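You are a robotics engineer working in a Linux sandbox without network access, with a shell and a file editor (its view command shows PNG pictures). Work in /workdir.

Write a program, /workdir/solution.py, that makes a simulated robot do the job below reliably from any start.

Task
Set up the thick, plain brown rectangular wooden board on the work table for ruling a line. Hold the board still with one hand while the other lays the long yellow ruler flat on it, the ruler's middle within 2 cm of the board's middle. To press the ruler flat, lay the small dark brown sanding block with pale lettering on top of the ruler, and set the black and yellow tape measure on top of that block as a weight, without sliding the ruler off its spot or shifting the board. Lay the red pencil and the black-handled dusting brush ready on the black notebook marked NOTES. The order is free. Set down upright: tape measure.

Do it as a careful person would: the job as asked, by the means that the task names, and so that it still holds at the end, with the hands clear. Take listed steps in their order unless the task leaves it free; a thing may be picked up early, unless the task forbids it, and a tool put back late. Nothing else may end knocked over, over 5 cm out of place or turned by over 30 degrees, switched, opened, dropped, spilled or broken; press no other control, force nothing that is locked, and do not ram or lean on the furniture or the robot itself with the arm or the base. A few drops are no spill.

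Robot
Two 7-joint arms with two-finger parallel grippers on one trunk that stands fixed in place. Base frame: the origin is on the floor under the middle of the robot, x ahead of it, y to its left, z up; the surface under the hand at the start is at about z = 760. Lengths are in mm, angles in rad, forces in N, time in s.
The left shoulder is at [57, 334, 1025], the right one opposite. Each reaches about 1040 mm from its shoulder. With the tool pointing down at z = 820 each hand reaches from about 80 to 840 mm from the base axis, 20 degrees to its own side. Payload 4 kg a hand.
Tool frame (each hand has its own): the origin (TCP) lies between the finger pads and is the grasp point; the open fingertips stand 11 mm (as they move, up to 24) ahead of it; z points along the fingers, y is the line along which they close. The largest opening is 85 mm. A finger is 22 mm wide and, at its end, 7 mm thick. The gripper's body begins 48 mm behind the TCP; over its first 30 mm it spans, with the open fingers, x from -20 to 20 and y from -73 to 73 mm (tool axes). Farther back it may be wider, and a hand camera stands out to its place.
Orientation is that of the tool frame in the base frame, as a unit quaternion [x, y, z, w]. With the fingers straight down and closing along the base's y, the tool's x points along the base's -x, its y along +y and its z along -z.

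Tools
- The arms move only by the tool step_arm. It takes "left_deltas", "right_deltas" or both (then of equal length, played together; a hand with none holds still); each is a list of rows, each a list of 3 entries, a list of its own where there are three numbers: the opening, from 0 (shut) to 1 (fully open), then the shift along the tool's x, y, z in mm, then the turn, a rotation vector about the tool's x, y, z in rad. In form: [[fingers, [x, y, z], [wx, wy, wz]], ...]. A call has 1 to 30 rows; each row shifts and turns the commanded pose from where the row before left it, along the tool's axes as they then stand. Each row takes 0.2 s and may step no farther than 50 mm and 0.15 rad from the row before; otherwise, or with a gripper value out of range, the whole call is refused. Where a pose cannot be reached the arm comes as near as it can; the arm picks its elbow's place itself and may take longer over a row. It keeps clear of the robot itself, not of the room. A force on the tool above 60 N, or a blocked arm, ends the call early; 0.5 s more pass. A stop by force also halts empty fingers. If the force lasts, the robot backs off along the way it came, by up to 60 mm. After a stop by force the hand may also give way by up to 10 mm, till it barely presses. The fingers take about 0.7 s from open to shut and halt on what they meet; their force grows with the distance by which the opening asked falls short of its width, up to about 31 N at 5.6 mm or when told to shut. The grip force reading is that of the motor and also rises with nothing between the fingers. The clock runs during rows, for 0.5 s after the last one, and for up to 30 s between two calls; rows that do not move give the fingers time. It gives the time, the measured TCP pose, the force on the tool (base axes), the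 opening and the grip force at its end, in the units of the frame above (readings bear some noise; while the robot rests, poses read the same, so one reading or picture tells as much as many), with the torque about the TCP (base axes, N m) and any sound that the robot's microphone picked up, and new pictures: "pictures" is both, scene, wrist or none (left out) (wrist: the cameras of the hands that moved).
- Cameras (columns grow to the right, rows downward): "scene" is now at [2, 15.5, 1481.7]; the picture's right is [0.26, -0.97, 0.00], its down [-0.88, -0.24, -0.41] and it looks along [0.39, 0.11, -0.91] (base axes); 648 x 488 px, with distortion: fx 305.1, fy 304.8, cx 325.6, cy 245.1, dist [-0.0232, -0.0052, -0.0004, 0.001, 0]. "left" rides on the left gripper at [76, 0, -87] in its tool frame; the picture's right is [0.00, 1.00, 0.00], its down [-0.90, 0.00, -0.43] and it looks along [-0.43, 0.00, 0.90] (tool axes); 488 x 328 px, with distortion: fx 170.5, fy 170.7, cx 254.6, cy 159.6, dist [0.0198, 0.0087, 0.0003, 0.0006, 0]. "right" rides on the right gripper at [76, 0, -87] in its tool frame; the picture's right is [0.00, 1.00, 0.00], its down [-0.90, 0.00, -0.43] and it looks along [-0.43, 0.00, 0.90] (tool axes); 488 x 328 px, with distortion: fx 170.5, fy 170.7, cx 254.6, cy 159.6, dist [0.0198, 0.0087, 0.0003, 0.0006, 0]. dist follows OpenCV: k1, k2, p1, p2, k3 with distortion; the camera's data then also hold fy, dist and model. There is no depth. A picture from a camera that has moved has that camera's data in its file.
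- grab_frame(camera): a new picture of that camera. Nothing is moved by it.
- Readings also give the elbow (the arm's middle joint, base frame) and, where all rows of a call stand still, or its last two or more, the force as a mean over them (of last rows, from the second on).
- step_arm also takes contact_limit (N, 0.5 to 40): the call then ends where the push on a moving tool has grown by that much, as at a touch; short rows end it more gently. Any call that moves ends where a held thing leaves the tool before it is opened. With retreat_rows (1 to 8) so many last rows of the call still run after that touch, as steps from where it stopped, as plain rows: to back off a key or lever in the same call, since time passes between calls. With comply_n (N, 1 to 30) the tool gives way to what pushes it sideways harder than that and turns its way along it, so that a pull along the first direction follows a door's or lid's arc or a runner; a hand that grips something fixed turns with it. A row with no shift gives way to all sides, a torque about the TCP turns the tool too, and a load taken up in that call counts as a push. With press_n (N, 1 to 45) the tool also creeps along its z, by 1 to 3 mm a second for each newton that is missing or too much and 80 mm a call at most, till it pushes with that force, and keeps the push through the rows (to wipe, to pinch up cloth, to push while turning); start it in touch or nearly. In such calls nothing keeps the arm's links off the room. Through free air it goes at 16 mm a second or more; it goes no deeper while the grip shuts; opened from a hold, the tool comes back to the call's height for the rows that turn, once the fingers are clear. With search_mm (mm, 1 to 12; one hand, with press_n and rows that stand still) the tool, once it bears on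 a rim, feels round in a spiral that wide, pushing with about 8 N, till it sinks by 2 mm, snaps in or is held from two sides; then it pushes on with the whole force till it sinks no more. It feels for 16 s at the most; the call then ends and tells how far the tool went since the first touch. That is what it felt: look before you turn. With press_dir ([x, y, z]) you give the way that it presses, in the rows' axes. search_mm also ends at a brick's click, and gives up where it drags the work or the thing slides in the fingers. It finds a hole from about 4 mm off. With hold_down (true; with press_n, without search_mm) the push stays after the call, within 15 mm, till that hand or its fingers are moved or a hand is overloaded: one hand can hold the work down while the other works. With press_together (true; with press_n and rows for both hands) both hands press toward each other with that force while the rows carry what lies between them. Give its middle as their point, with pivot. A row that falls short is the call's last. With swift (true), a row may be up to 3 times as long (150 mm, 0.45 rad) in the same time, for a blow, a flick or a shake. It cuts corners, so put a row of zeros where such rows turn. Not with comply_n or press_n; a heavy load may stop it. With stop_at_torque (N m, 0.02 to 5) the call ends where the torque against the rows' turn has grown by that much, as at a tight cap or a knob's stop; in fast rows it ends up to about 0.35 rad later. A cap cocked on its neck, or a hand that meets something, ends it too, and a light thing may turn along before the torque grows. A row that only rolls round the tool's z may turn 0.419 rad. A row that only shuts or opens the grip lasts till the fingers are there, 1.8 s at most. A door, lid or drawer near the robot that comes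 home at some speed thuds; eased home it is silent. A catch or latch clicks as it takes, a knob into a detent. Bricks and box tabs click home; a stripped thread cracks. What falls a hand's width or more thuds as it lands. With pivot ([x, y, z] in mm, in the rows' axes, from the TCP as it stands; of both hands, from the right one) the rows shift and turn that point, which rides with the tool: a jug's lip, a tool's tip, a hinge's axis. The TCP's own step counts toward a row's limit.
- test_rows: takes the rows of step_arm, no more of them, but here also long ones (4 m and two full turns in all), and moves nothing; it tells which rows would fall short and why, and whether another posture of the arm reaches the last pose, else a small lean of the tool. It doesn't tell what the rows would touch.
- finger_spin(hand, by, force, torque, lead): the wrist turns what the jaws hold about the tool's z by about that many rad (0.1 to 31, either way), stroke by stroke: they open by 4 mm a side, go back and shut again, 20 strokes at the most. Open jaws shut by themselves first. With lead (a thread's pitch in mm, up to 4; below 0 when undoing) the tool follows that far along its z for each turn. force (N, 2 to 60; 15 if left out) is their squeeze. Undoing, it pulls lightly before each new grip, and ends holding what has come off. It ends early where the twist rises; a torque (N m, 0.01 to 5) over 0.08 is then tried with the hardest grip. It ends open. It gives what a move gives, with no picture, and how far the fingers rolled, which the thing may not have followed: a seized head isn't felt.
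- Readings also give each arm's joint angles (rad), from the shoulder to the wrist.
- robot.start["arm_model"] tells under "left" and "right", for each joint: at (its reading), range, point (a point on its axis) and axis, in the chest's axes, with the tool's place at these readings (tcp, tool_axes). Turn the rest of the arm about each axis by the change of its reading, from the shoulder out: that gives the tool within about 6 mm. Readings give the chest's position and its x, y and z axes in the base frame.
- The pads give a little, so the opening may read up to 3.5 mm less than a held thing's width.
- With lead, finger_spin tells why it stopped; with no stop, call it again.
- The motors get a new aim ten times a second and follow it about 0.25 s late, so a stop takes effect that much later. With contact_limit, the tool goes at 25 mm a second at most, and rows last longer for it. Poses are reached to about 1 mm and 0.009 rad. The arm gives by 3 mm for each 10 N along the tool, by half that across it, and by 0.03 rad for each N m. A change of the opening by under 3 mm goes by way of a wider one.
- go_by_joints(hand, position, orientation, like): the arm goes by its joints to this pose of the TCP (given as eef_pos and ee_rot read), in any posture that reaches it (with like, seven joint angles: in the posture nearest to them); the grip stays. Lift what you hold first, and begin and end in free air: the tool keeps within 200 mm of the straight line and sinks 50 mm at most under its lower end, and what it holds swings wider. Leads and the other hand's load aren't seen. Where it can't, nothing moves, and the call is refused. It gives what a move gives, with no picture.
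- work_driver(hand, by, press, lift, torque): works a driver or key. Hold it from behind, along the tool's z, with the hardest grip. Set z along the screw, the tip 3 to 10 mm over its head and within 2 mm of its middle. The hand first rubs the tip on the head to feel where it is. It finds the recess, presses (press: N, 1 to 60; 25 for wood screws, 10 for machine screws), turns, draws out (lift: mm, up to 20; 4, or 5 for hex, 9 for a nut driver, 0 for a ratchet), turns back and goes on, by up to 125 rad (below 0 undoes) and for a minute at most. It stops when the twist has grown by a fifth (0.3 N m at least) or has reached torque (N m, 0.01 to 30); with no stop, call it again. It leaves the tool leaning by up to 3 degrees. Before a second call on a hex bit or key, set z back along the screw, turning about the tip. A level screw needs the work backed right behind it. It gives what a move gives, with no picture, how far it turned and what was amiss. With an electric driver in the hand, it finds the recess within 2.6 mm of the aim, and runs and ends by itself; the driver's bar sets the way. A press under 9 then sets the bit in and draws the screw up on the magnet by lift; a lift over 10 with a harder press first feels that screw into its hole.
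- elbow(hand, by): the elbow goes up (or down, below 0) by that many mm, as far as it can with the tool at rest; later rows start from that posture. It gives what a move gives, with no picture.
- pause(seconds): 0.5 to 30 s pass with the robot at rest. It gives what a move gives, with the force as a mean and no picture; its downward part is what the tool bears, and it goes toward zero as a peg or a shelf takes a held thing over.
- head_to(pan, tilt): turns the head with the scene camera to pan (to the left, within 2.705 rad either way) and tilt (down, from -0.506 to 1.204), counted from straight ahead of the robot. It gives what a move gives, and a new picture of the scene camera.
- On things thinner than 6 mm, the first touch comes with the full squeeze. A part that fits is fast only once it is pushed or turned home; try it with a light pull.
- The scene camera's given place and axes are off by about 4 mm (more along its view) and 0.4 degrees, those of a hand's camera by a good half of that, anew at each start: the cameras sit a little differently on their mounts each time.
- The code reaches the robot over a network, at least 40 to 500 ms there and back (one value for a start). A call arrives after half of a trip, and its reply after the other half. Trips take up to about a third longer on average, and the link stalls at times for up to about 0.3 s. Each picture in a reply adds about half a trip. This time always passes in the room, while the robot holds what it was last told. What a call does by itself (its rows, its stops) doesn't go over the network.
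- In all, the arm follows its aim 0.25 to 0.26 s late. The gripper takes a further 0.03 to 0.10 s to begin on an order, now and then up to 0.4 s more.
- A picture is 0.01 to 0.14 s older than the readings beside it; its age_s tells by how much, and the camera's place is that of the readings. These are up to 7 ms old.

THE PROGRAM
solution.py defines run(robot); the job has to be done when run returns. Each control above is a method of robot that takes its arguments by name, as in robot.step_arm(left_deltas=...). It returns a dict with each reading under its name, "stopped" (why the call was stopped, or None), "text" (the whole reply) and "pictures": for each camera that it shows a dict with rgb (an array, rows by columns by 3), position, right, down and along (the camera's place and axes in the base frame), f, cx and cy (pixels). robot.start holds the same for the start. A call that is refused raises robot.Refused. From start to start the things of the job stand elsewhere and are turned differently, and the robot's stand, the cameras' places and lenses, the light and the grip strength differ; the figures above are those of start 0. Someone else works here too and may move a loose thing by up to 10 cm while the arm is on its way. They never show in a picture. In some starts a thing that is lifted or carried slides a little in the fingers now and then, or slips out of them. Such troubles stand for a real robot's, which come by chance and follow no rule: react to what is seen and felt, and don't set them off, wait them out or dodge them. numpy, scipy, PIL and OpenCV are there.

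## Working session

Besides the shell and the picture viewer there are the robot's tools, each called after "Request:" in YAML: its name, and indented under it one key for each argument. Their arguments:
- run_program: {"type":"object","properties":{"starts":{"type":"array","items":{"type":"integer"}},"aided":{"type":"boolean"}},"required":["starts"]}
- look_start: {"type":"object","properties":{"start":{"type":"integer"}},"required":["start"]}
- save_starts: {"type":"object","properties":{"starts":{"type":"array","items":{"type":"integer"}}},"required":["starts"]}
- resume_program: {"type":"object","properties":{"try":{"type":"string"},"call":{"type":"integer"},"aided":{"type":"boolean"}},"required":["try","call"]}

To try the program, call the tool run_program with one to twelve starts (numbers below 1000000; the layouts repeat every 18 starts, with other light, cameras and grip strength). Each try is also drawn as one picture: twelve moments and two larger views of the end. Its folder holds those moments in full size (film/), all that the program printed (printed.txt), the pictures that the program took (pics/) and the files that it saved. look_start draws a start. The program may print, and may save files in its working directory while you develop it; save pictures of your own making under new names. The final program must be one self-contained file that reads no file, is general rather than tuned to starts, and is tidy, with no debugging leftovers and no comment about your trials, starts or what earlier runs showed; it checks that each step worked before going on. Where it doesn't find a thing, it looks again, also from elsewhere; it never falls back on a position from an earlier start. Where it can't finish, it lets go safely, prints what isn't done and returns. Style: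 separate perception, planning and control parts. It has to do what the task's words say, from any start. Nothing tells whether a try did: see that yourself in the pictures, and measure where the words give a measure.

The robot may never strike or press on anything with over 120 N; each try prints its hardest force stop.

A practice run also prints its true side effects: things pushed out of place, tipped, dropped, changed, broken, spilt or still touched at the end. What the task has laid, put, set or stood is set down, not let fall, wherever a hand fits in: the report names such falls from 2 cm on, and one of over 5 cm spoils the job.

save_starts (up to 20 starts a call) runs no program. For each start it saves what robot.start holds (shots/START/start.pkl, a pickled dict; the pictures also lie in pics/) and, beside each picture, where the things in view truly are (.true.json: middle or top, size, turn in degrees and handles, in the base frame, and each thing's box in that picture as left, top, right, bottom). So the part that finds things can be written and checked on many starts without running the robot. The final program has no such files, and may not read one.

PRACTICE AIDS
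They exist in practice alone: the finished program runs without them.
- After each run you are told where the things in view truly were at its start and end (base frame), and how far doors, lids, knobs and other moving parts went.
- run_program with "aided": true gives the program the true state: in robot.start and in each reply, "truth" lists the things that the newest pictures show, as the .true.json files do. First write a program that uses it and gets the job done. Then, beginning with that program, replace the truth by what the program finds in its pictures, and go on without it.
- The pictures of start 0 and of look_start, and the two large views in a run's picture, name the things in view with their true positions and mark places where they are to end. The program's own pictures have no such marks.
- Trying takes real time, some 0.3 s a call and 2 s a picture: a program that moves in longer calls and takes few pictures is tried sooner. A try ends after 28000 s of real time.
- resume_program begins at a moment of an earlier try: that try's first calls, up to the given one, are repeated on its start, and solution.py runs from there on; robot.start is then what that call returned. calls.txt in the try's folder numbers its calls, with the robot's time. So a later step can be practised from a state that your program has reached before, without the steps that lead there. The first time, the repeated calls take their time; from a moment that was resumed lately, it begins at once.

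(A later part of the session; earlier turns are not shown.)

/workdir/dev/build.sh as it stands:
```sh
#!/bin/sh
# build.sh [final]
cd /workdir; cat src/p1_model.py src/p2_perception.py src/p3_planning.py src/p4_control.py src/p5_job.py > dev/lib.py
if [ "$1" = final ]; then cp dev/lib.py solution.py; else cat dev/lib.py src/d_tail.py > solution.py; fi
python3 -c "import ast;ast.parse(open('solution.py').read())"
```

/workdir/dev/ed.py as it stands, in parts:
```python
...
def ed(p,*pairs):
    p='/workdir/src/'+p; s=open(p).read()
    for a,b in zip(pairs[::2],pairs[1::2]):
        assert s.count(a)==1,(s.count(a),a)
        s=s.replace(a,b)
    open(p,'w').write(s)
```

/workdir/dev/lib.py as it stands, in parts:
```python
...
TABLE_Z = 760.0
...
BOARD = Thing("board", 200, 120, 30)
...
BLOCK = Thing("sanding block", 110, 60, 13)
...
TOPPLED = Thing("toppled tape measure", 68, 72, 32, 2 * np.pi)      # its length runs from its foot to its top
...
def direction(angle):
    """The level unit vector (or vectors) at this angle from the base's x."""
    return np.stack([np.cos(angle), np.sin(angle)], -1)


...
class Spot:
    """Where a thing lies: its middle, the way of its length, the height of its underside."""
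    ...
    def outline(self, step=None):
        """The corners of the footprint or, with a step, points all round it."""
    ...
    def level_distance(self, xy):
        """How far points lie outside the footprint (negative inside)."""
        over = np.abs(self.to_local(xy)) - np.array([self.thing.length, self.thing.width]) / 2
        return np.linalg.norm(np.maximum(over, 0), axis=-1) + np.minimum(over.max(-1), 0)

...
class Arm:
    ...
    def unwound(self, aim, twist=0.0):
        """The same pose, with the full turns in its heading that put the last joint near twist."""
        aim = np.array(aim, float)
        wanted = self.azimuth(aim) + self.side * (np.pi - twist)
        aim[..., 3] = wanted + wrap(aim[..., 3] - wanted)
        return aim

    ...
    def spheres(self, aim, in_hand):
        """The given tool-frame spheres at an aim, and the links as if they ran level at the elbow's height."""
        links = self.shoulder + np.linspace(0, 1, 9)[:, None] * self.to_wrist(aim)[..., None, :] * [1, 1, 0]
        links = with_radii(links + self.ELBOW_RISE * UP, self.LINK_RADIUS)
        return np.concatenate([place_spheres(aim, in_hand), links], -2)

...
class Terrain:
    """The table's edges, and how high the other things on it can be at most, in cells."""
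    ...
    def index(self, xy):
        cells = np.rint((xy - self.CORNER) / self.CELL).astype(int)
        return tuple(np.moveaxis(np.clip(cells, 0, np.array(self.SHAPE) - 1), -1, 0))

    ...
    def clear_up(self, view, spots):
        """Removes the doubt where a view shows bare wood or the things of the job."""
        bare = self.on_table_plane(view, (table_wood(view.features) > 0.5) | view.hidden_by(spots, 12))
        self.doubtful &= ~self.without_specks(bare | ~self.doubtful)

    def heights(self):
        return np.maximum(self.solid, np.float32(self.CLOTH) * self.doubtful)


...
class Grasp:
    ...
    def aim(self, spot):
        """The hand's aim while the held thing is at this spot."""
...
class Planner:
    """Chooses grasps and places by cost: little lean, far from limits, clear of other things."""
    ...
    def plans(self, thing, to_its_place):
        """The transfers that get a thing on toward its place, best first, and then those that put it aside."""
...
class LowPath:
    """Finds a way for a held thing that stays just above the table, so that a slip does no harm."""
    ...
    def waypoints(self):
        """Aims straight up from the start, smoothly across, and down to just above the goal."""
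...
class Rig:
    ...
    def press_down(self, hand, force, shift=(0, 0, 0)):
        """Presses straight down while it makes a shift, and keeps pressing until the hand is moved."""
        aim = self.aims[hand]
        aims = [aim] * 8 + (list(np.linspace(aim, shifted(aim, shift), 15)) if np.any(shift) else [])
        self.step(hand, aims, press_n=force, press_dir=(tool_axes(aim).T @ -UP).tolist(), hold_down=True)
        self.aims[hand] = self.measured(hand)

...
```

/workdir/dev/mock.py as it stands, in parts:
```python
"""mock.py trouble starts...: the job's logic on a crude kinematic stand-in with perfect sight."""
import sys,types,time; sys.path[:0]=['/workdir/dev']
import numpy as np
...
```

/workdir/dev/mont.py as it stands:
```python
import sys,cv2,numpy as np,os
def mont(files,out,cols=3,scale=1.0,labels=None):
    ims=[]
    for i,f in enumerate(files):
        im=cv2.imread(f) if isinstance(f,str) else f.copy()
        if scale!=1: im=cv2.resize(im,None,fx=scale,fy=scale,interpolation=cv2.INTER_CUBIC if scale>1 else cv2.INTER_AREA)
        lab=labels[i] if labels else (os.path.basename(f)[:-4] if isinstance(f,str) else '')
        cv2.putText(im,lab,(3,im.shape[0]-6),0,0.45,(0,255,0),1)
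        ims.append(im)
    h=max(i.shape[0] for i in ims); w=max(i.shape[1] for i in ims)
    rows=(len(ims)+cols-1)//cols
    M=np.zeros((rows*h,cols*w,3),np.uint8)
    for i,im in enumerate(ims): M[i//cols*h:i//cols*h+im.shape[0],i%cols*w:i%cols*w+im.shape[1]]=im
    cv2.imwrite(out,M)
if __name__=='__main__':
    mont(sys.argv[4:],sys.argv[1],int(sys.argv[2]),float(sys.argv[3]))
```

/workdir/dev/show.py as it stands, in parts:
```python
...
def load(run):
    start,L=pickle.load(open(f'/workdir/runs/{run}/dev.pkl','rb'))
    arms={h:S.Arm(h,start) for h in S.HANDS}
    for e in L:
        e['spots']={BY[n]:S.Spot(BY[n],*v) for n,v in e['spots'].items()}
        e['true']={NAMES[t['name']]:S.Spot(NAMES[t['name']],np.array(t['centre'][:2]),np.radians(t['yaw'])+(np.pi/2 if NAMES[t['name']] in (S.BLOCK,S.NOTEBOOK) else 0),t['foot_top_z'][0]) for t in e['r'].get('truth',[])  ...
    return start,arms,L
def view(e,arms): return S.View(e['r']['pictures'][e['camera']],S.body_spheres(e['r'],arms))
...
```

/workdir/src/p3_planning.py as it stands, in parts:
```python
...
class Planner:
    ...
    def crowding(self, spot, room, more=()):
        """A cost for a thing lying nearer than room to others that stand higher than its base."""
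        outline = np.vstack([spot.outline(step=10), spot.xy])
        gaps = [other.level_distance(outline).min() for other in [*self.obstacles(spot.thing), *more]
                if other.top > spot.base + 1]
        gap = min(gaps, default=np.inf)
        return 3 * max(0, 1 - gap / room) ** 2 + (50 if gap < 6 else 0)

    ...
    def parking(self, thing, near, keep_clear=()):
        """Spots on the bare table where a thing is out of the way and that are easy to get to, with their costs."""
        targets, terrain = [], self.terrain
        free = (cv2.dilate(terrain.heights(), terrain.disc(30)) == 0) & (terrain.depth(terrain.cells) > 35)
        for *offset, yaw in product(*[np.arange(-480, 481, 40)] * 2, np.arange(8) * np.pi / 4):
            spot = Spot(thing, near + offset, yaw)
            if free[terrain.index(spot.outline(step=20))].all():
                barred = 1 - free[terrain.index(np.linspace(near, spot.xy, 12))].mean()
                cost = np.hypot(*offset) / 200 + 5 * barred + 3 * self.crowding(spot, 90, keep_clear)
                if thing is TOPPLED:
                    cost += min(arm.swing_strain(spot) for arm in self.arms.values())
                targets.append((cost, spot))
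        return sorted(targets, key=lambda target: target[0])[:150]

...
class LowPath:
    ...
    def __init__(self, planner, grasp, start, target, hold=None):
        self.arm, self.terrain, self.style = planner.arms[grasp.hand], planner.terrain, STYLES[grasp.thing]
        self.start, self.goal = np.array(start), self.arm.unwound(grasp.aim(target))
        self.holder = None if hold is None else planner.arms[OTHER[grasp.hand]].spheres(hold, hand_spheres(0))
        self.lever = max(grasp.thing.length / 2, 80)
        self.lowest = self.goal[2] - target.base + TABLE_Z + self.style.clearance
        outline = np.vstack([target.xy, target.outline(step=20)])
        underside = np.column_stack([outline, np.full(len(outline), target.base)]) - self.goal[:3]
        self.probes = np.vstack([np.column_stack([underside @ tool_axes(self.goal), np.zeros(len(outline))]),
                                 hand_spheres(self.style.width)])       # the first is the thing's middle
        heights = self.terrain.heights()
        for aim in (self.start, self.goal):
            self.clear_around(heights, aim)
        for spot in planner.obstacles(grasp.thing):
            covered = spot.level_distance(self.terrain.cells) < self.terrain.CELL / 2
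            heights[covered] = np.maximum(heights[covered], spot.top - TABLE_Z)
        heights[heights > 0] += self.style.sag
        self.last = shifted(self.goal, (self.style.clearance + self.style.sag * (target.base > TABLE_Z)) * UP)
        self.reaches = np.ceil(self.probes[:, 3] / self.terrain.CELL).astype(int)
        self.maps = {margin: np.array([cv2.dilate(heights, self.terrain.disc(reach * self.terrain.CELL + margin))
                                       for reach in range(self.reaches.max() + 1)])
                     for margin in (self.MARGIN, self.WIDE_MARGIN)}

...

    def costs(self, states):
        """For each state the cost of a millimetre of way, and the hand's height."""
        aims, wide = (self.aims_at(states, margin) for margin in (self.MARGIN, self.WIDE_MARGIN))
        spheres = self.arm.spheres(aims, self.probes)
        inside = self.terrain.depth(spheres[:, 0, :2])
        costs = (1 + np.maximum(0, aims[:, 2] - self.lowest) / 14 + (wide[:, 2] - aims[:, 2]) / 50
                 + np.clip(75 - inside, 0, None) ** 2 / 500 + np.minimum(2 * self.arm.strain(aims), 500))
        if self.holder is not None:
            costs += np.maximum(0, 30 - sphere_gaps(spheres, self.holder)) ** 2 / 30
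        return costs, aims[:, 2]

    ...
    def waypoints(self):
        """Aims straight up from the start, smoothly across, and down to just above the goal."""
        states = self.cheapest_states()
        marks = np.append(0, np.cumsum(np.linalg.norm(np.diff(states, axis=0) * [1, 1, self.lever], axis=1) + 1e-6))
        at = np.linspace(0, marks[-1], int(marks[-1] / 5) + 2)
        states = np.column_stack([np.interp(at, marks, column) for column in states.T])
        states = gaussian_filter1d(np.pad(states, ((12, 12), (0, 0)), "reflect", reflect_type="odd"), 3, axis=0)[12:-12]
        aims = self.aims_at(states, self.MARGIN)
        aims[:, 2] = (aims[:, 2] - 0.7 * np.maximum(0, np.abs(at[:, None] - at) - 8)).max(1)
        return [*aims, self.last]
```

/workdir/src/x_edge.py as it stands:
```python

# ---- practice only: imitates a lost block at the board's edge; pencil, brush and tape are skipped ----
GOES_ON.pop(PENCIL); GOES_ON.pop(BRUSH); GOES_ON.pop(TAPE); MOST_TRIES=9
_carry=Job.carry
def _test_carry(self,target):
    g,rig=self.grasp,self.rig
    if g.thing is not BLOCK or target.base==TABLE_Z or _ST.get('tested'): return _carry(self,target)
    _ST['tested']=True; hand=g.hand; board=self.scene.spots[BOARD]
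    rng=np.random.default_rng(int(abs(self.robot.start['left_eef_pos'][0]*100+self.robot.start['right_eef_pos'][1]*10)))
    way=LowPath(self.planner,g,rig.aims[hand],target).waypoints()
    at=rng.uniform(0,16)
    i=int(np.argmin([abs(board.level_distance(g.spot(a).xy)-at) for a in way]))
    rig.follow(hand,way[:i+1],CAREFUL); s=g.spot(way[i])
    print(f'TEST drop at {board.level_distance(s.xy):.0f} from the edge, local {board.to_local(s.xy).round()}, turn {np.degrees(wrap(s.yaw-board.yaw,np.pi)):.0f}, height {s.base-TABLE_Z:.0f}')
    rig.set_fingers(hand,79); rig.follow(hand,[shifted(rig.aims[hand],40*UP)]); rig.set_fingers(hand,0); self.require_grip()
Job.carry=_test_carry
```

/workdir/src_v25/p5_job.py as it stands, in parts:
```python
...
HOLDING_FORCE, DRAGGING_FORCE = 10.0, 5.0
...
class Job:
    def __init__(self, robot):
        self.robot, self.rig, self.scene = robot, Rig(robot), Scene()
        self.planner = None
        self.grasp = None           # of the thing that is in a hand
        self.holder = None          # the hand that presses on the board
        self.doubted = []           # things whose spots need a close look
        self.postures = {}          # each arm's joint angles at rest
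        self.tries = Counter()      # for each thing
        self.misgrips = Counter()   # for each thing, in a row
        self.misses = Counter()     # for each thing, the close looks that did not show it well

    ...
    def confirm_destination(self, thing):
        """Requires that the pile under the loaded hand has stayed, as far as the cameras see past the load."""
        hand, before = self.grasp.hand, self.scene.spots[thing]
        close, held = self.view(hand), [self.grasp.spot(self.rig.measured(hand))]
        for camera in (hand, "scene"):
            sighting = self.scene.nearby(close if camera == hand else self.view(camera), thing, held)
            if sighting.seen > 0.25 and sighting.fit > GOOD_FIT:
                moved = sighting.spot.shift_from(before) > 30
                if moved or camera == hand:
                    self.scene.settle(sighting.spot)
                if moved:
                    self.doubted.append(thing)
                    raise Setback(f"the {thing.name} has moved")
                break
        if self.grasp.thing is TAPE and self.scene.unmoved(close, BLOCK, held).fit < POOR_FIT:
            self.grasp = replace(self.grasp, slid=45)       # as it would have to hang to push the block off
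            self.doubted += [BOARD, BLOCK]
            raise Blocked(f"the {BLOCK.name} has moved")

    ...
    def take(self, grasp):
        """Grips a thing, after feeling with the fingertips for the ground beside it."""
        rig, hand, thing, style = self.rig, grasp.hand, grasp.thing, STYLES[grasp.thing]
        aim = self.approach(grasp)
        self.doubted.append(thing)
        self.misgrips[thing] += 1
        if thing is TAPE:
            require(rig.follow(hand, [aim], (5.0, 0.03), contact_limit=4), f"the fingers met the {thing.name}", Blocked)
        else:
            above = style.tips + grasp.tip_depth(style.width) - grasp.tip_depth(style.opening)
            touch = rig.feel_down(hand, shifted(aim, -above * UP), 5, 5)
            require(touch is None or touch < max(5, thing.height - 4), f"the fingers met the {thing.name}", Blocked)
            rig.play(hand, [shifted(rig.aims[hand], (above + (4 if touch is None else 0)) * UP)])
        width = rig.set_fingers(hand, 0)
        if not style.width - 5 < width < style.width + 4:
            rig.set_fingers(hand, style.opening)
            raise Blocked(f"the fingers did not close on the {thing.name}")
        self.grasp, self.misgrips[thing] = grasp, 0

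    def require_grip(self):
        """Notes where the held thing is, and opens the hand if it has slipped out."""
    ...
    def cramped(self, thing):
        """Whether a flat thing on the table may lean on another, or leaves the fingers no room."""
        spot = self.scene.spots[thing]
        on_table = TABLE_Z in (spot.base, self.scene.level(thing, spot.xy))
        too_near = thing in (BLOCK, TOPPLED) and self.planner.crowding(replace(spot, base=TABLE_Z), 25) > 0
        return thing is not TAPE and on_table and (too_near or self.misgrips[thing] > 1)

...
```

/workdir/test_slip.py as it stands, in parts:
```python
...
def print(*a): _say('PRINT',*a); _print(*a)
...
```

View /workdir/view/a.png

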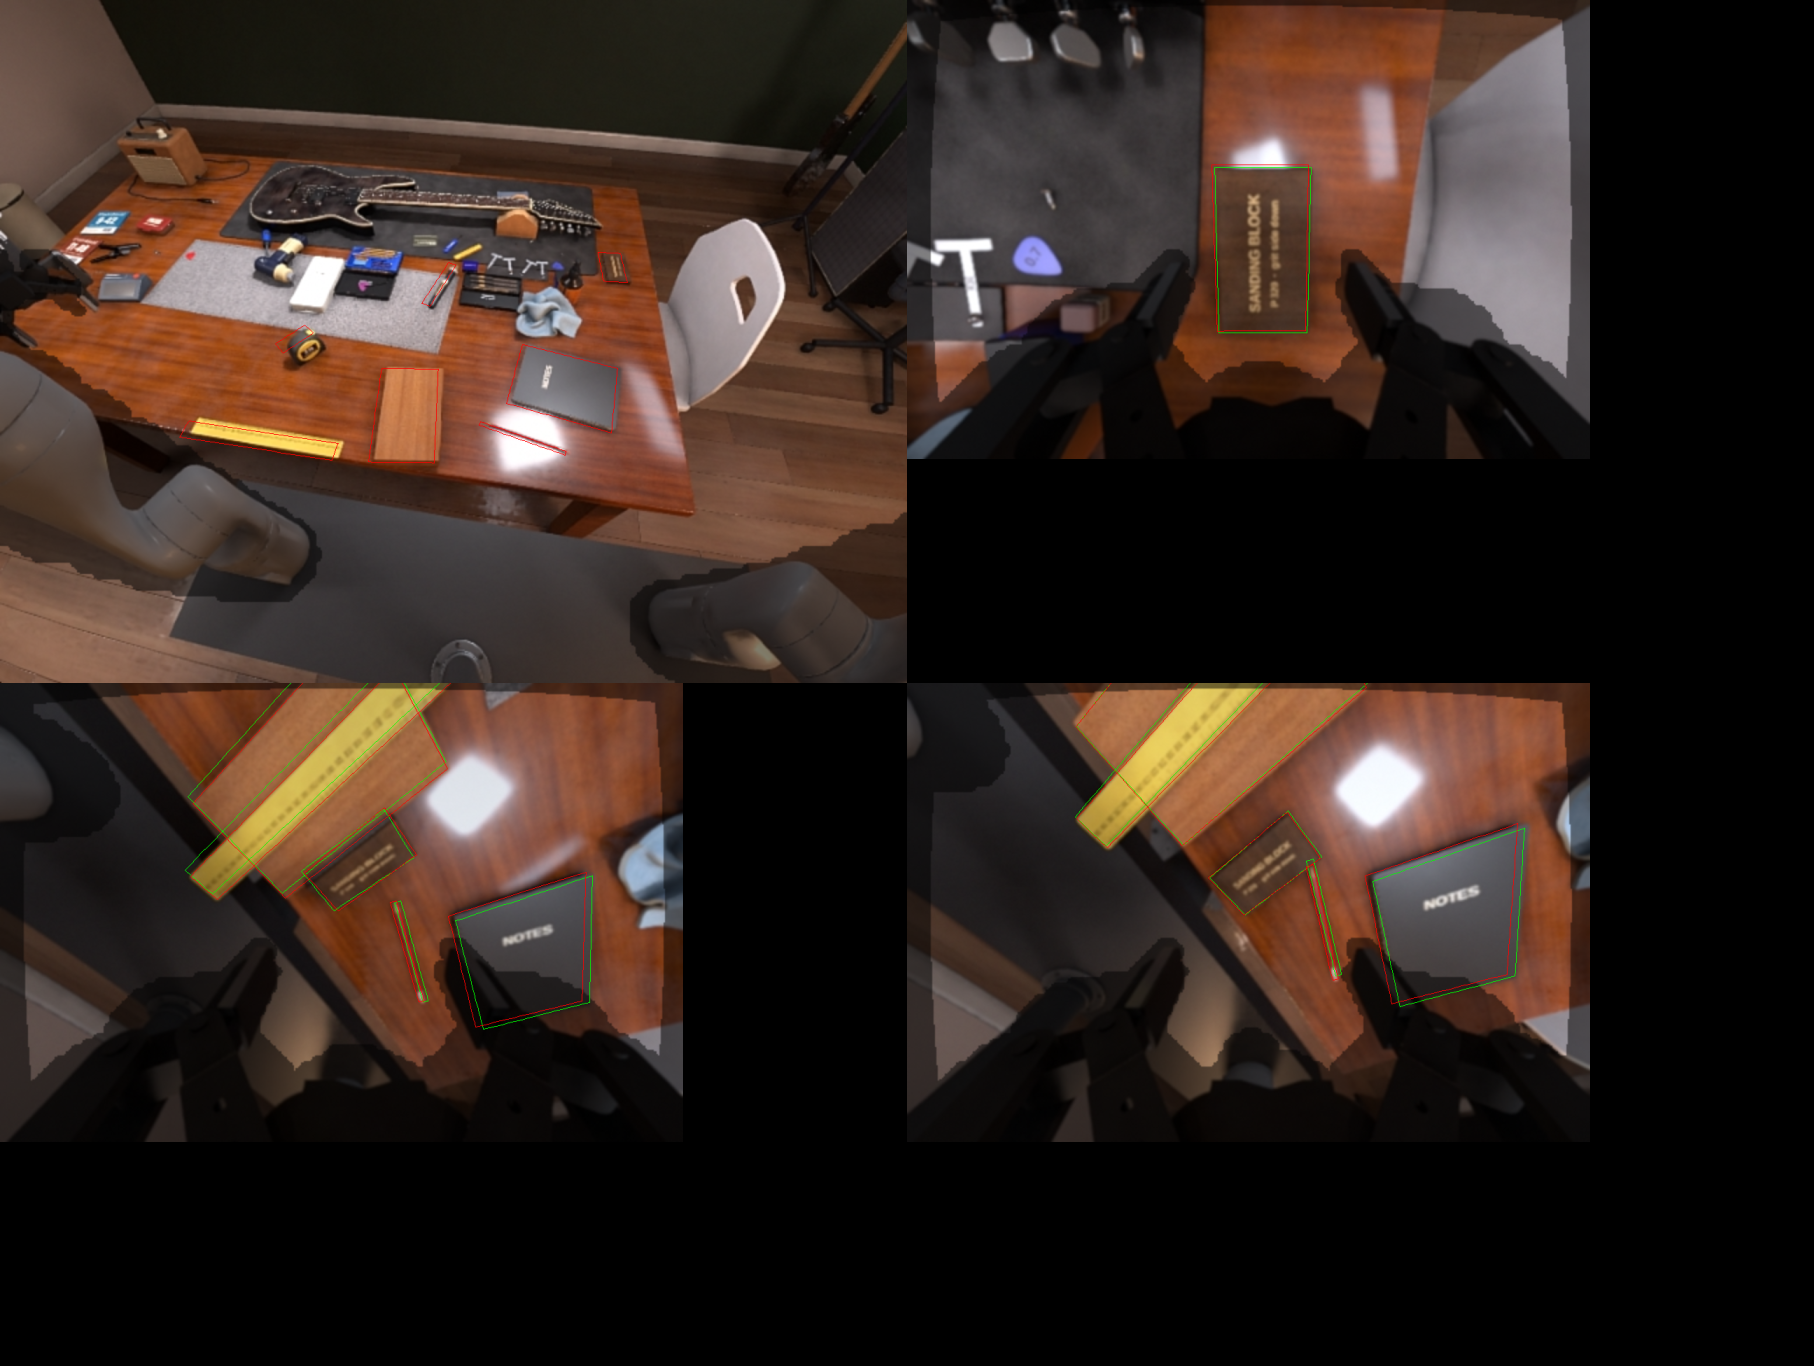

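```bash
cd /workdir; cat dev/ed.py | head -20; python3 - <<'E'
import sys; sys.path[:0]=['/workdir/dev']
from ed import ed
ed('p3_planning.py',
'''        for *offset, yaw in product(*[np.arange(-480, 481, 40)] * 2, np.arange(8) * np.pi / 4):
            spot = Spot(thing, near + offset, yaw)
            if free[terrain.index(spot.outline(step=20))].all():
                barred = 1 - free[terrain.index(np.linspace(near, spot.xy, 12))].mean()
                cost = np.hypot(*offset) / 200 + 5 * barred + 3 * self.crowding(spot, 90, keep_clear)
''',
'''        for *offset, yaw in product(*[np.arange(-600, 601, 40)] * 2, np.arange(8) * np.pi / 4):
            spot = Spot(thing, near + offset, yaw)
            if free[terrain.index(spot.xy)] and free[terrain.index(spot.outline(step=20))].all():
                way = np.linspace(near, spot.xy, 12)
                barred = 1 - free[terrain.index(way)].mean() + (self.spots[BOARD].level_distance(way).min() < 20)
                cost = np.hypot(*offset) / 200 + 5 * barred + 3 * self.crowding(spot, 90, keep_clear)
''',
'''        self.lever = max(grasp.thing.length / 2, 80)
''',
'''        self.thing, self.board, self.lever = grasp.thing, planner.spots[BOARD], max(grasp.thing.length / 2, 80)
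''',
'''    def costs(self, states):
''',
'''    def on_brink(self, middles, headings):
        """Where the thing, if it slipped, would tip sideways off the board's edge and might stay on its side."""
        across = self.thing.width / 2 * direction(headings + np.pi / 2)
        left, middle, right = (self.board.level_distance(middles + sign * across) for sign in (-1, 0, 1))
        return (np.minimum(left, right) < 0) & (middle > -8)

    def costs(self, states):
''',
'''        if self.holder is not None:
            costs += np.maximum(0, 30''',
'''        if self.thing is BLOCK:
            costs += 30 * self.on_brink(spheres[:, 0, :2], states[:, 2])
        if self.holder is not None:
            costs += np.maximum(0, 30''',
'''        return [*aims, self.last]
''',
'''        aims = np.vstack([aims, self.last])
        if self.style.sag:      # it may since hang lower, so it only goes back down to the table by feel
            aims[:, 2] = np.maximum(aims[:, 2], np.minimum(np.maximum.accumulate(aims[:, 2]), self.lowest + 38))
        return list(aims)
''')
ed('p5_job.py',
'''        self.postures = {}  ''','''        self.flat = set()           # things that were felt to lie flat, and have not been gripped since
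        self.postures = {}  ''',
'''        self.grasp, self.misgrips[thing] = grasp, 0
''','''        self.grasp, self.misgrips[thing] = grasp, 0
        self.flat.discard(thing)
''',
'''        too_near = thing in (BLOCK, TOPPLED) and self.planner.crowding(replace(spot, base=TABLE_Z), 25) > 0
''','''        room = 10 if thing in self.flat else 25
        too_near = thing in (BLOCK, TOPPLED) and self.planner.crowding(replace(spot, base=TABLE_Z), room) > 0
''',
'''        self.doubted.append(thing)
        self.rig.press_down(hand, DRAGGING_FORCE''','''        self.doubted.append(thing)
        if raised < 3:
            self.flat.add(thing)
        self.rig.press_down(hand, DRAGGING_FORCE''')
E
dev/build.sh; cat dev/mock.py | head -60; cat dev/ev_path.py | head -40
```

```text
"""ed(path, old, new, ...) with a check that each old text is there once."""
def ed(p,*pairs):
    p='/workdir/src/'+p; s=open(p).read()
    for a,b in zip(pairs[::2],pairs[1::2]):
        assert s.count(a)==1,(s.count(a),a)
        s=s.replace(a,b)
    open(p,'w').write(s)
"""mock.py trouble starts...: the job's logic on a crude kinematic stand-in with perfect sight."""
import sys,types,time; sys.path[:0]=['/workdir/dev']
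import numpy as np
from dataclasses import replace
from scipy.spatial.transform import Rotation as R
from data import starts
S=types.ModuleType('S'); sys.modules['S']=S; exec(compile(open('/workdir/solution.py').read(),'solution.py','exec'),S.__dict__)
trouble=float(sys.argv[1])
class Mock:
    class Refused(Exception): pass
    def __init__(m,r,sp,seed):
        m.start=r; m.r=dict(r); m.sp=dict(sp); m.held=None; m.rng=np.random.default_rng(seed); m.arms={h:S.Arm(h,r) for h in S.HANDS}; m.mingap=1e9
        m.p={h:np.array(r[h+'_eef_pos'],float) for h in S.HANDS}; m.R={h:R.from_quat(r[h+'_ee_rot']).as_matrix() for h in S.HANDS}; m.w={h:85. for h in S.HANDS}; m.f={h:0 for h in S.HANDS}
    def aim(m,h):
        a,b,c=R.from_matrix(m.R[h]*[-1,1,-1]).as_euler('ZXY'); return np.array([*m.p[h],a,-c,b])
    def reply(m,stopped=None,dt=0.5):
        m.r['clock']+=dt
        for h in S.HANDS:
            j=np.zeros(7); j[6]=m.arms[h].twist(m.aim(h))
            m.r.update({h+'_eef_pos':m.p[h].copy(),h+'_ee_rot':R.from_matrix(m.R[h]).as_quat(),h+'_width':m.w[h],h+'_joint angles':j,h+'_contact_force':[0,0,m.f[h]],h+'_mean force':[0,0,m.f[h]]})
        return {**m.r,'stopped':stopped,'text':''}
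    def level(m,xy,but=()): return max([760]+[s.top for t,s in m.sp.items() if t not in but and s.level_distance(xy)<0])
    def drop(m):
        t=m.held[1]; s=m.sp[t]; m.sp[t]=replace(s,base=m.level(s.xy,[t])); m.held=None
        if s.base-m.sp[t].base>10: print('   [fell',t.name,round(s.base-m.sp[t].base),']')
    def step_arm(m,contact_limit=None,press_n=None,**k):
        h='left' if 'left_deltas' in k else 'right'; rows=k[h+'_deltas']; assert 1<=len(rows)<=30; m.f[h]=press_n or 0
        if press_n and len(rows)>8:
            tip=m.p[h]+S.tip_length(0)*m.R[h][:,2]; d=m.R[h]@np.sum([r[1] for r in rows],0)
            for t,s in list(m.sp.items()):
                if t in S.STYLES and s.level_distance(tip[:2])<0: m.sp[t]=replace(s,xy=s.xy+d[:2]); print('   [dragged',t.name,']')
        for g,d,w in rows:
            assert np.linalg.norm(d)<=50 and np.linalg.norm(w)<=0.15,(d,w)
            m.p[h]+=m.R[h]@d; m.R[h]=m.R[h]@R.from_rotvec(w).as_matrix(); o=S.OTHER[h]
            gap=S.sphere_gaps(m.arms[h].spheres(m.aim(h),S.hand_spheres(m.w[h])),m.arms[o].spheres(m.aim(o),S.hand_spheres(m.w[o])))
            if gap<0<m.mingap: import traceback; print('GAP',h,m.aim(h).round(1),m.aim(o).round(1),[f.name for f in traceback.extract_stack() if f.name!='new'])
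            m.mingap=min(m.mingap,gap)
            tip=m.p[h]+S.tip_length(m.w[h])*m.R[h][:,2]; low=tip[2]-11*abs(m.R[h][2,0])-(m.w[h]/2+7)*abs(m.R[h][2,1])
            if m.held and m.held[0]==h:
                _,t,off,turn=m.held; c=m.p[h]+m.R[h]@off; m.sp[t]=S.Spot(t,c[:2],m.aim(h)[3]+turn,c[2])
                if g>0: m.drop(); m.w[h]=85*g
                elif m.rng.random()<trouble*0.02 and c[2]>765: m.drop(); m.w[h]=0; return m.reply('left the tool')
                elif contact_limit and d[2]>0 and c[2]<m.level(c[:2],[t]): m.p[h][2]+=m.level(c[:2],[t])-c[2]; return m.reply('touch')
                continue
            near=[t for t,s in m.sp.items() if t in S.STYLES and s.level_distance(tip[:2])<3 and s.base-6<low<s.top-1]
            if g==0 and m.w[h]>0 and near:
                t=near[-1]; s=m.sp[t]; m.held=(h,t,m.R[h].T@([*s.xy,s.base]-m.p[h]),s.yaw-m.aim(h)[3]); m.w[h]=S.STYLES[t].width; continue
            m.w[h]=85*g; ground=max(m.level(tip[:2]+e*(m.w[h]/2+3)*m.R[h][:2,1]) for e in (-1,1))
            if contact_limit and low<ground: m.p[h][2]+=ground-low; return m.reply('touch')
        if not m.held and m.rng.random()<trouble*0.03:
            t=S.THINGS[m.rng.integers(7)]; s=m.sp[t]; n=replace(s,xy=s.xy+S.direction(m.rng.uniform(0,7))*m.rng.uniform(45,100))
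            if s.base==760 and m.job.scene.terrain and m.job.scene.terrain.depth(n.outline()).min()>10 and t is not S.BLOCK and t is not S.BRUSH and all(o.level_distance(np.vstack([q.outline(step=8) for q in (s,n)])).min()>8 and s.level_distance(o.xy)>0 for u,o in m.sp.items() if u is not t): m.sp[t]=n; print('   [moved',t.name,']')
        return m.reply(dt=0.2*len(rows)+0.7)
    def test_rows(m,**k): return {}
    def pause(m,seconds): return m.reply()
    def head_to(m,**k): return m.reply()
    def go_by_joints(m,**k): return m.reply()
    def grab_frame(m,camera): return {**m.reply(),'pictures':{camera:m.start['pictures'][camera]}}
for n,r,sp in starts(S):
    if str(n) not in sys.argv[2:]: continue
import sys,time; sys.path[:0]=['/workdir/dev']
import lib as S, numpy as np, cv2
from data import *; from mont import mont
from ev_terrain import draw
ims=[]
for L in logs(S,sys.argv[1]):
    arms={h:S.Arm(h,L[0]['r']) for h in S.HANDS}
    e=next(e for e in L if e['tag']=='survey'); v=S.View(e['r']['pictures']['scene'],S.body_spheres(e['r'],arms))
    sc=S.Scene(); sc.spots.update(e['spots']); T=S.Terrain(v,e['spots'].values())
    for x in L:
        if x['tag']=='hover' and x['thing'] in (S.PENCIL,S.NOTEBOOK,S.BLOCK,S.BRUSH): T.clear_up(S.View(list(x['r']['pictures'].values())[0],S.body_spheres(x['r'],arms)),x['spots'].values())
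    P=S.Planner(arms,sc,T); K=5
    H=T.heights(); im=np.full(H.shape+(3,),60,np.uint8); im[T.on_table]=220; im[H>0]=np.uint8(190-H[H>0,None]*[0.9,0.9,0.4])
    im=cv2.resize(im,None,fx=K,fy=K,interpolation=cv2.INTER_NEAREST)
    px=lambda xy:((np.asarray(xy)-T.CORNER)[...,::-1]/T.CELL*K+K/2).astype(np.int32)
    for q in sc.spots.values(): cv2.polylines(im,[px(q.outline())],True,(0,0,0))
    line=e['run']
    for th in S.GOES_ON:
        t0=time.process_time(); tr=P.plans(th)[0]; t1=time.process_time(); g=tr.grasp; a=arms[g.hand].unwound(g.aim(sc.spots[th])); holder=None
        if tr.hold is not None:
            sp=S.hand_spheres(0); holder=np.column_stack([S.place_spheres(tr.hold,sp),sp[:,3]])
            for c in holder[[0,20,21,22,23,27]]: cv2.circle(im,px(c[:2]).tolist(),int(c[3]/8*K),(200,0,200))
        W=np.array(S.LowPath(P,g,a,tr.target,holder).waypoints()); t2=time.process_time()
        sp=[g.spot(w) for w in W]
        for i,q in enumerate(sp):
            col=cv2.applyColorMap(np.uint8([[np.clip((q.base-760)*2,0,255)]]),cv2.COLORMAP_TURBO)[0,0].tolist()
            cv2.circle(im,px(q.xy).tolist(),2,col,-1)
            if th is S.RULER and i%14==0: cv2.line(im,*px(q.to_base([[-156,0],[156,0]])).tolist(),col)
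        cv2.polylines(im,[px(tr.target.outline())],True,(0,120,0))
        line+=f" | {th.name[:4]} {g.hand[0]} c{tr.cost:.1f} h{max(q.base for q in sp)-760:.0f} {t1-t0:.1f}+{t2-t1:.1f}s"
        sc.spots[th]=tr.target
    print(line); ims.append(im[180:760,310:1060][::-1,::-1].copy())
mont(ims,'/workdir/view/a.png',3,0.85)
```

```bash
cd /workdir; sed -n 60,90p dev/mock.py | cut -c1-260; cat dev/data.py | head -30
```

```text
    if str(n) not in sys.argv[2:]: continue
    m=Mock(r,sp,n); v=S.View(r['pictures']['scene'],S.body_spheres(r,m.arms))
    if not hasattr(S,'T0'): S.T0=S.Terrain
    T=S.T0(v,sp.values()); T.doubtful&=(T.cells-sp[S.BOARD].xy)@-T.normals[T.offsets.argmin()]>200; T.solid[~T.doubtful&(T.depth(T.cells)>0)]=0; T.clear_up=lambda *a:None
    S.Terrain=lambda *a:T; S.Rig.view=lambda s,c:v
    S.Scene.nearby=lambda s,v,t,held=():S.Sighting(m.sp[t],0.9,1) if np.linalg.norm(m.sp[t].xy-s.spots[t].xy)<150 else S.Sighting(s.spots[t],0.3,1)
    S.Scene.in_any_form=S.Scene.unmoved=S.Scene.nearby
    S.Scene.anywhere=lambda s,v,t:S.Sighting(m.sp[t],0.9,1)
    t0=time.process_time(); m.job=job=S.Job(m)
    if hasattr(S,'_ST'): S._ST['job']=job; S._TXT.clear()
    job.run(); sc=S.Scene(); sc.spots=m.sp
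    print(n,'OK' if all(sc.in_place(t) for t in S.GOES_ON) else 'FAILED',f"clock {m.r['clock']:.0f} cpu {time.process_time()-t0:.0f} least gap {m.mingap:.0f}",flush=True)
    if not all(sc.in_place(t) for t in S.GOES_ON): print({t.name:(s.xy.round().tolist(),round(np.degrees(s.yaw)),s.base,t in S.GOES_ON and bool(sc.in_place(t))) for t,s in m.sp.items()}); print('\n'.join(l for l in S._TXT if 'PLAN' in l or 'PRINT' in l or 'tou
"""Dataset of (picture, reading, truth spots) for perception work."""
import pickle,glob,json,sys,numpy as np
sys.path.insert(0,'/workdir/dev')
NAMES={'mahogany blank':'BOARD','notebook':'NOTEBOOK','ruler':'RULER','sanding block':'BLOCK','tape measure':'TAPE','pencil':'PENCIL','dusting brush':'BRUSH'}
def tspots(S,truth):
    out={}
    for t in truth:
        if t['name'] in NAMES:
            th=getattr(S,NAMES[t['name']])
            yaw=np.radians(t['yaw'])+(np.pi/2 if th in (S.BLOCK,S.NOTEBOOK) else 0)
            out[th]=S.Spot(th,np.array(t['centre'][:2]),yaw,t['foot_top_z'][0] if t['foot_top_z'][0]>762 else 760.)
    return out
def starts(S):
    for d in sorted(glob.glob('/workdir/shots/*'),key=lambda d:int(d.split('/')[-1])):
        r=pickle.load(open(d+'/start.pkl','rb')); sp={}
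        for c in ('scene','left','right'): sp.update(tspots(S,json.load(open(f'{d}/pics/000_{c}.true.json'))['things']))
        yield int(d.split('/')[-1]),r,sp
def logs(S,pat='*'):
    for f in sorted(glob.glob(f'/workdir/runs/{pat}/log.pkl')):
        L=pickle.load(open(f,'rb'))
        if not isinstance(L[0],tuple) or 'truth' not in L[0][2]: continue
        sp={}; out=[]
        for tag,name,r,held in L:
            now=tspots(S,r['truth']); sp={**sp,**now}
            out.append(dict(run=f.split('/')[-2],tag=tag,thing=getattr(S,NAMES.get(name,''),None) or next((t for t in S.THINGS if t.name==name),None),r=r,spots=sp,seen=set(now),held=held or {}))
        yield out
```

```bash
cd /workdir; cat > dev/paths.py <<'E'
"""paths.py run...: plans the whole job on a run's first picture and draws the ways of tape, ruler and block."""
import sys,time; sys.path[:0]=['/workdir/dev']
from show import *
ims=[]
for run in sys.argv[1:]:
    start,arms,L=load(run); sp=dict(L[1]['spots']); T=S.Terrain(view(L[0],arms),sp.values())
    for e in L[1:12]:
        if not e['held']: T.clear_up(view(e,arms),e['spots'].values())
    P=S.Planner(arms,sp,T); K=4; H=T.heights(); im=np.full(H.shape+(3,),60,np.uint8); im[T.on_table]=220; im[H>0]=np.uint8(190-H[H>0,None]*[0.9,0.9,0.4])
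    im=cv2.resize(im,None,fx=K,fy=K,interpolation=cv2.INTER_NEAREST); px=lambda xy:((np.asarray(xy)-T.CORNER)[...,::-1]/T.CELL*K+K/2).astype(np.int32)
    for q in sp.values(): cv2.polylines(im,[px(q.outline())],True,(0,0,0))
    line=run; todo=list(S.GOES_ON)
    while todo:
        t0=time.process_time(); tr=next(P.plans(todo[0],True)); g=tr.grasp; th=g.thing
        if th is todo[0]: todo.pop(0)
        W=S.LowPath(P,g,arms[g.hand].unwound(g.aim(sp[th])),tr.target,tr.hold).waypoints(); q=[g.spot(w) for w in W]
        if th in (S.TAPE,S.BLOCK):
            for s in q: cv2.circle(im,px(s.xy).tolist(),1+(th is S.BLOCK),cv2.applyColorMap(np.uint8([[np.clip((s.base-760)*2,0,255)]]),cv2.COLORMAP_TURBO)[0,0].tolist(),-1)
            line+=f" | {th.name[:4]} {g.hand[0]} c{tr.cost:.1f} len{5*len(W)} h{max(s.base for s in q)-760:.0f} {time.process_time()-t0:.0f}s"
        cv2.polylines(im,[px(tr.target.outline())],True,(0,120,0)); sp[th]=tr.target
    print(line); ims.append(im[160:560,270:980][::-1,::-1].copy())
mont(ims,'/workdir/view/a.png',2,0.9)
E
timeout 550 python3 dev/paths.py 039_start308 039_start309 039_start310 039_start311 039_start312 039_start313
```

```text
039_start308 | tape l c2.4 len455 h38 5s | sand r c0.4 len760 h81 1s | tape l c0.5 len705 h84 1s
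039_start309 | tape l c2.7 len635 h41 5s | sand r c0.2 len830 h58 1s | tape l c0.2 len620 h84 0s
039_start310 | tape l c2.1 len405 h13 4s | sand r c0.4 len875 h81 1s | tape l c0.3 len690 h84 1s
039_start311 | tape l c1.3 len230 h13 5s | sand r c0.6 len830 h58 1s | tape l c0.3 len545 h84 1s
039_start312 | tape l c3.1 len640 h41 4s | sand r c0.4 len860 h81 1s | tape l c0.2 len775 h84 0s
039_start313 | sand r c0.5 len810 h58 1s | tape l c0.3 len495 h84 0s
```

View /workdir/view/a.png

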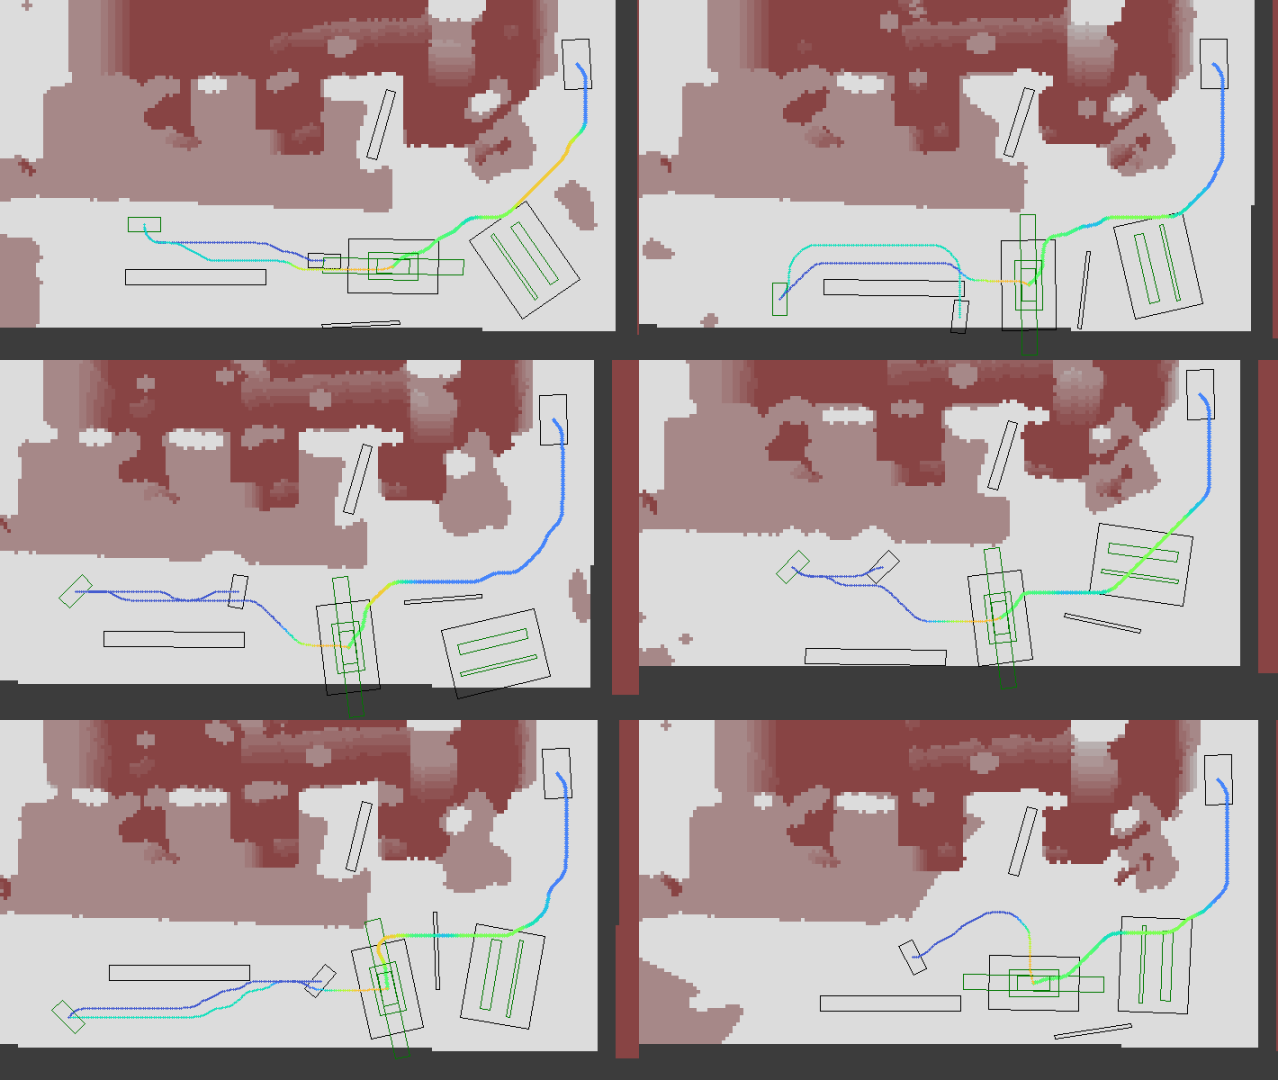

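```bash
cd /workdir; dev/build.sh; python3 dev/mock.py 0 0 3 12 2>&1 | tail -4 | cut -c1-200; cat src/x_edge.py >> solution.py
```

```text
Done.
3 OK clock 186 cpu 9 least gap 46
Done.
12 OK clock 174 cpu 8 least gap 38
```

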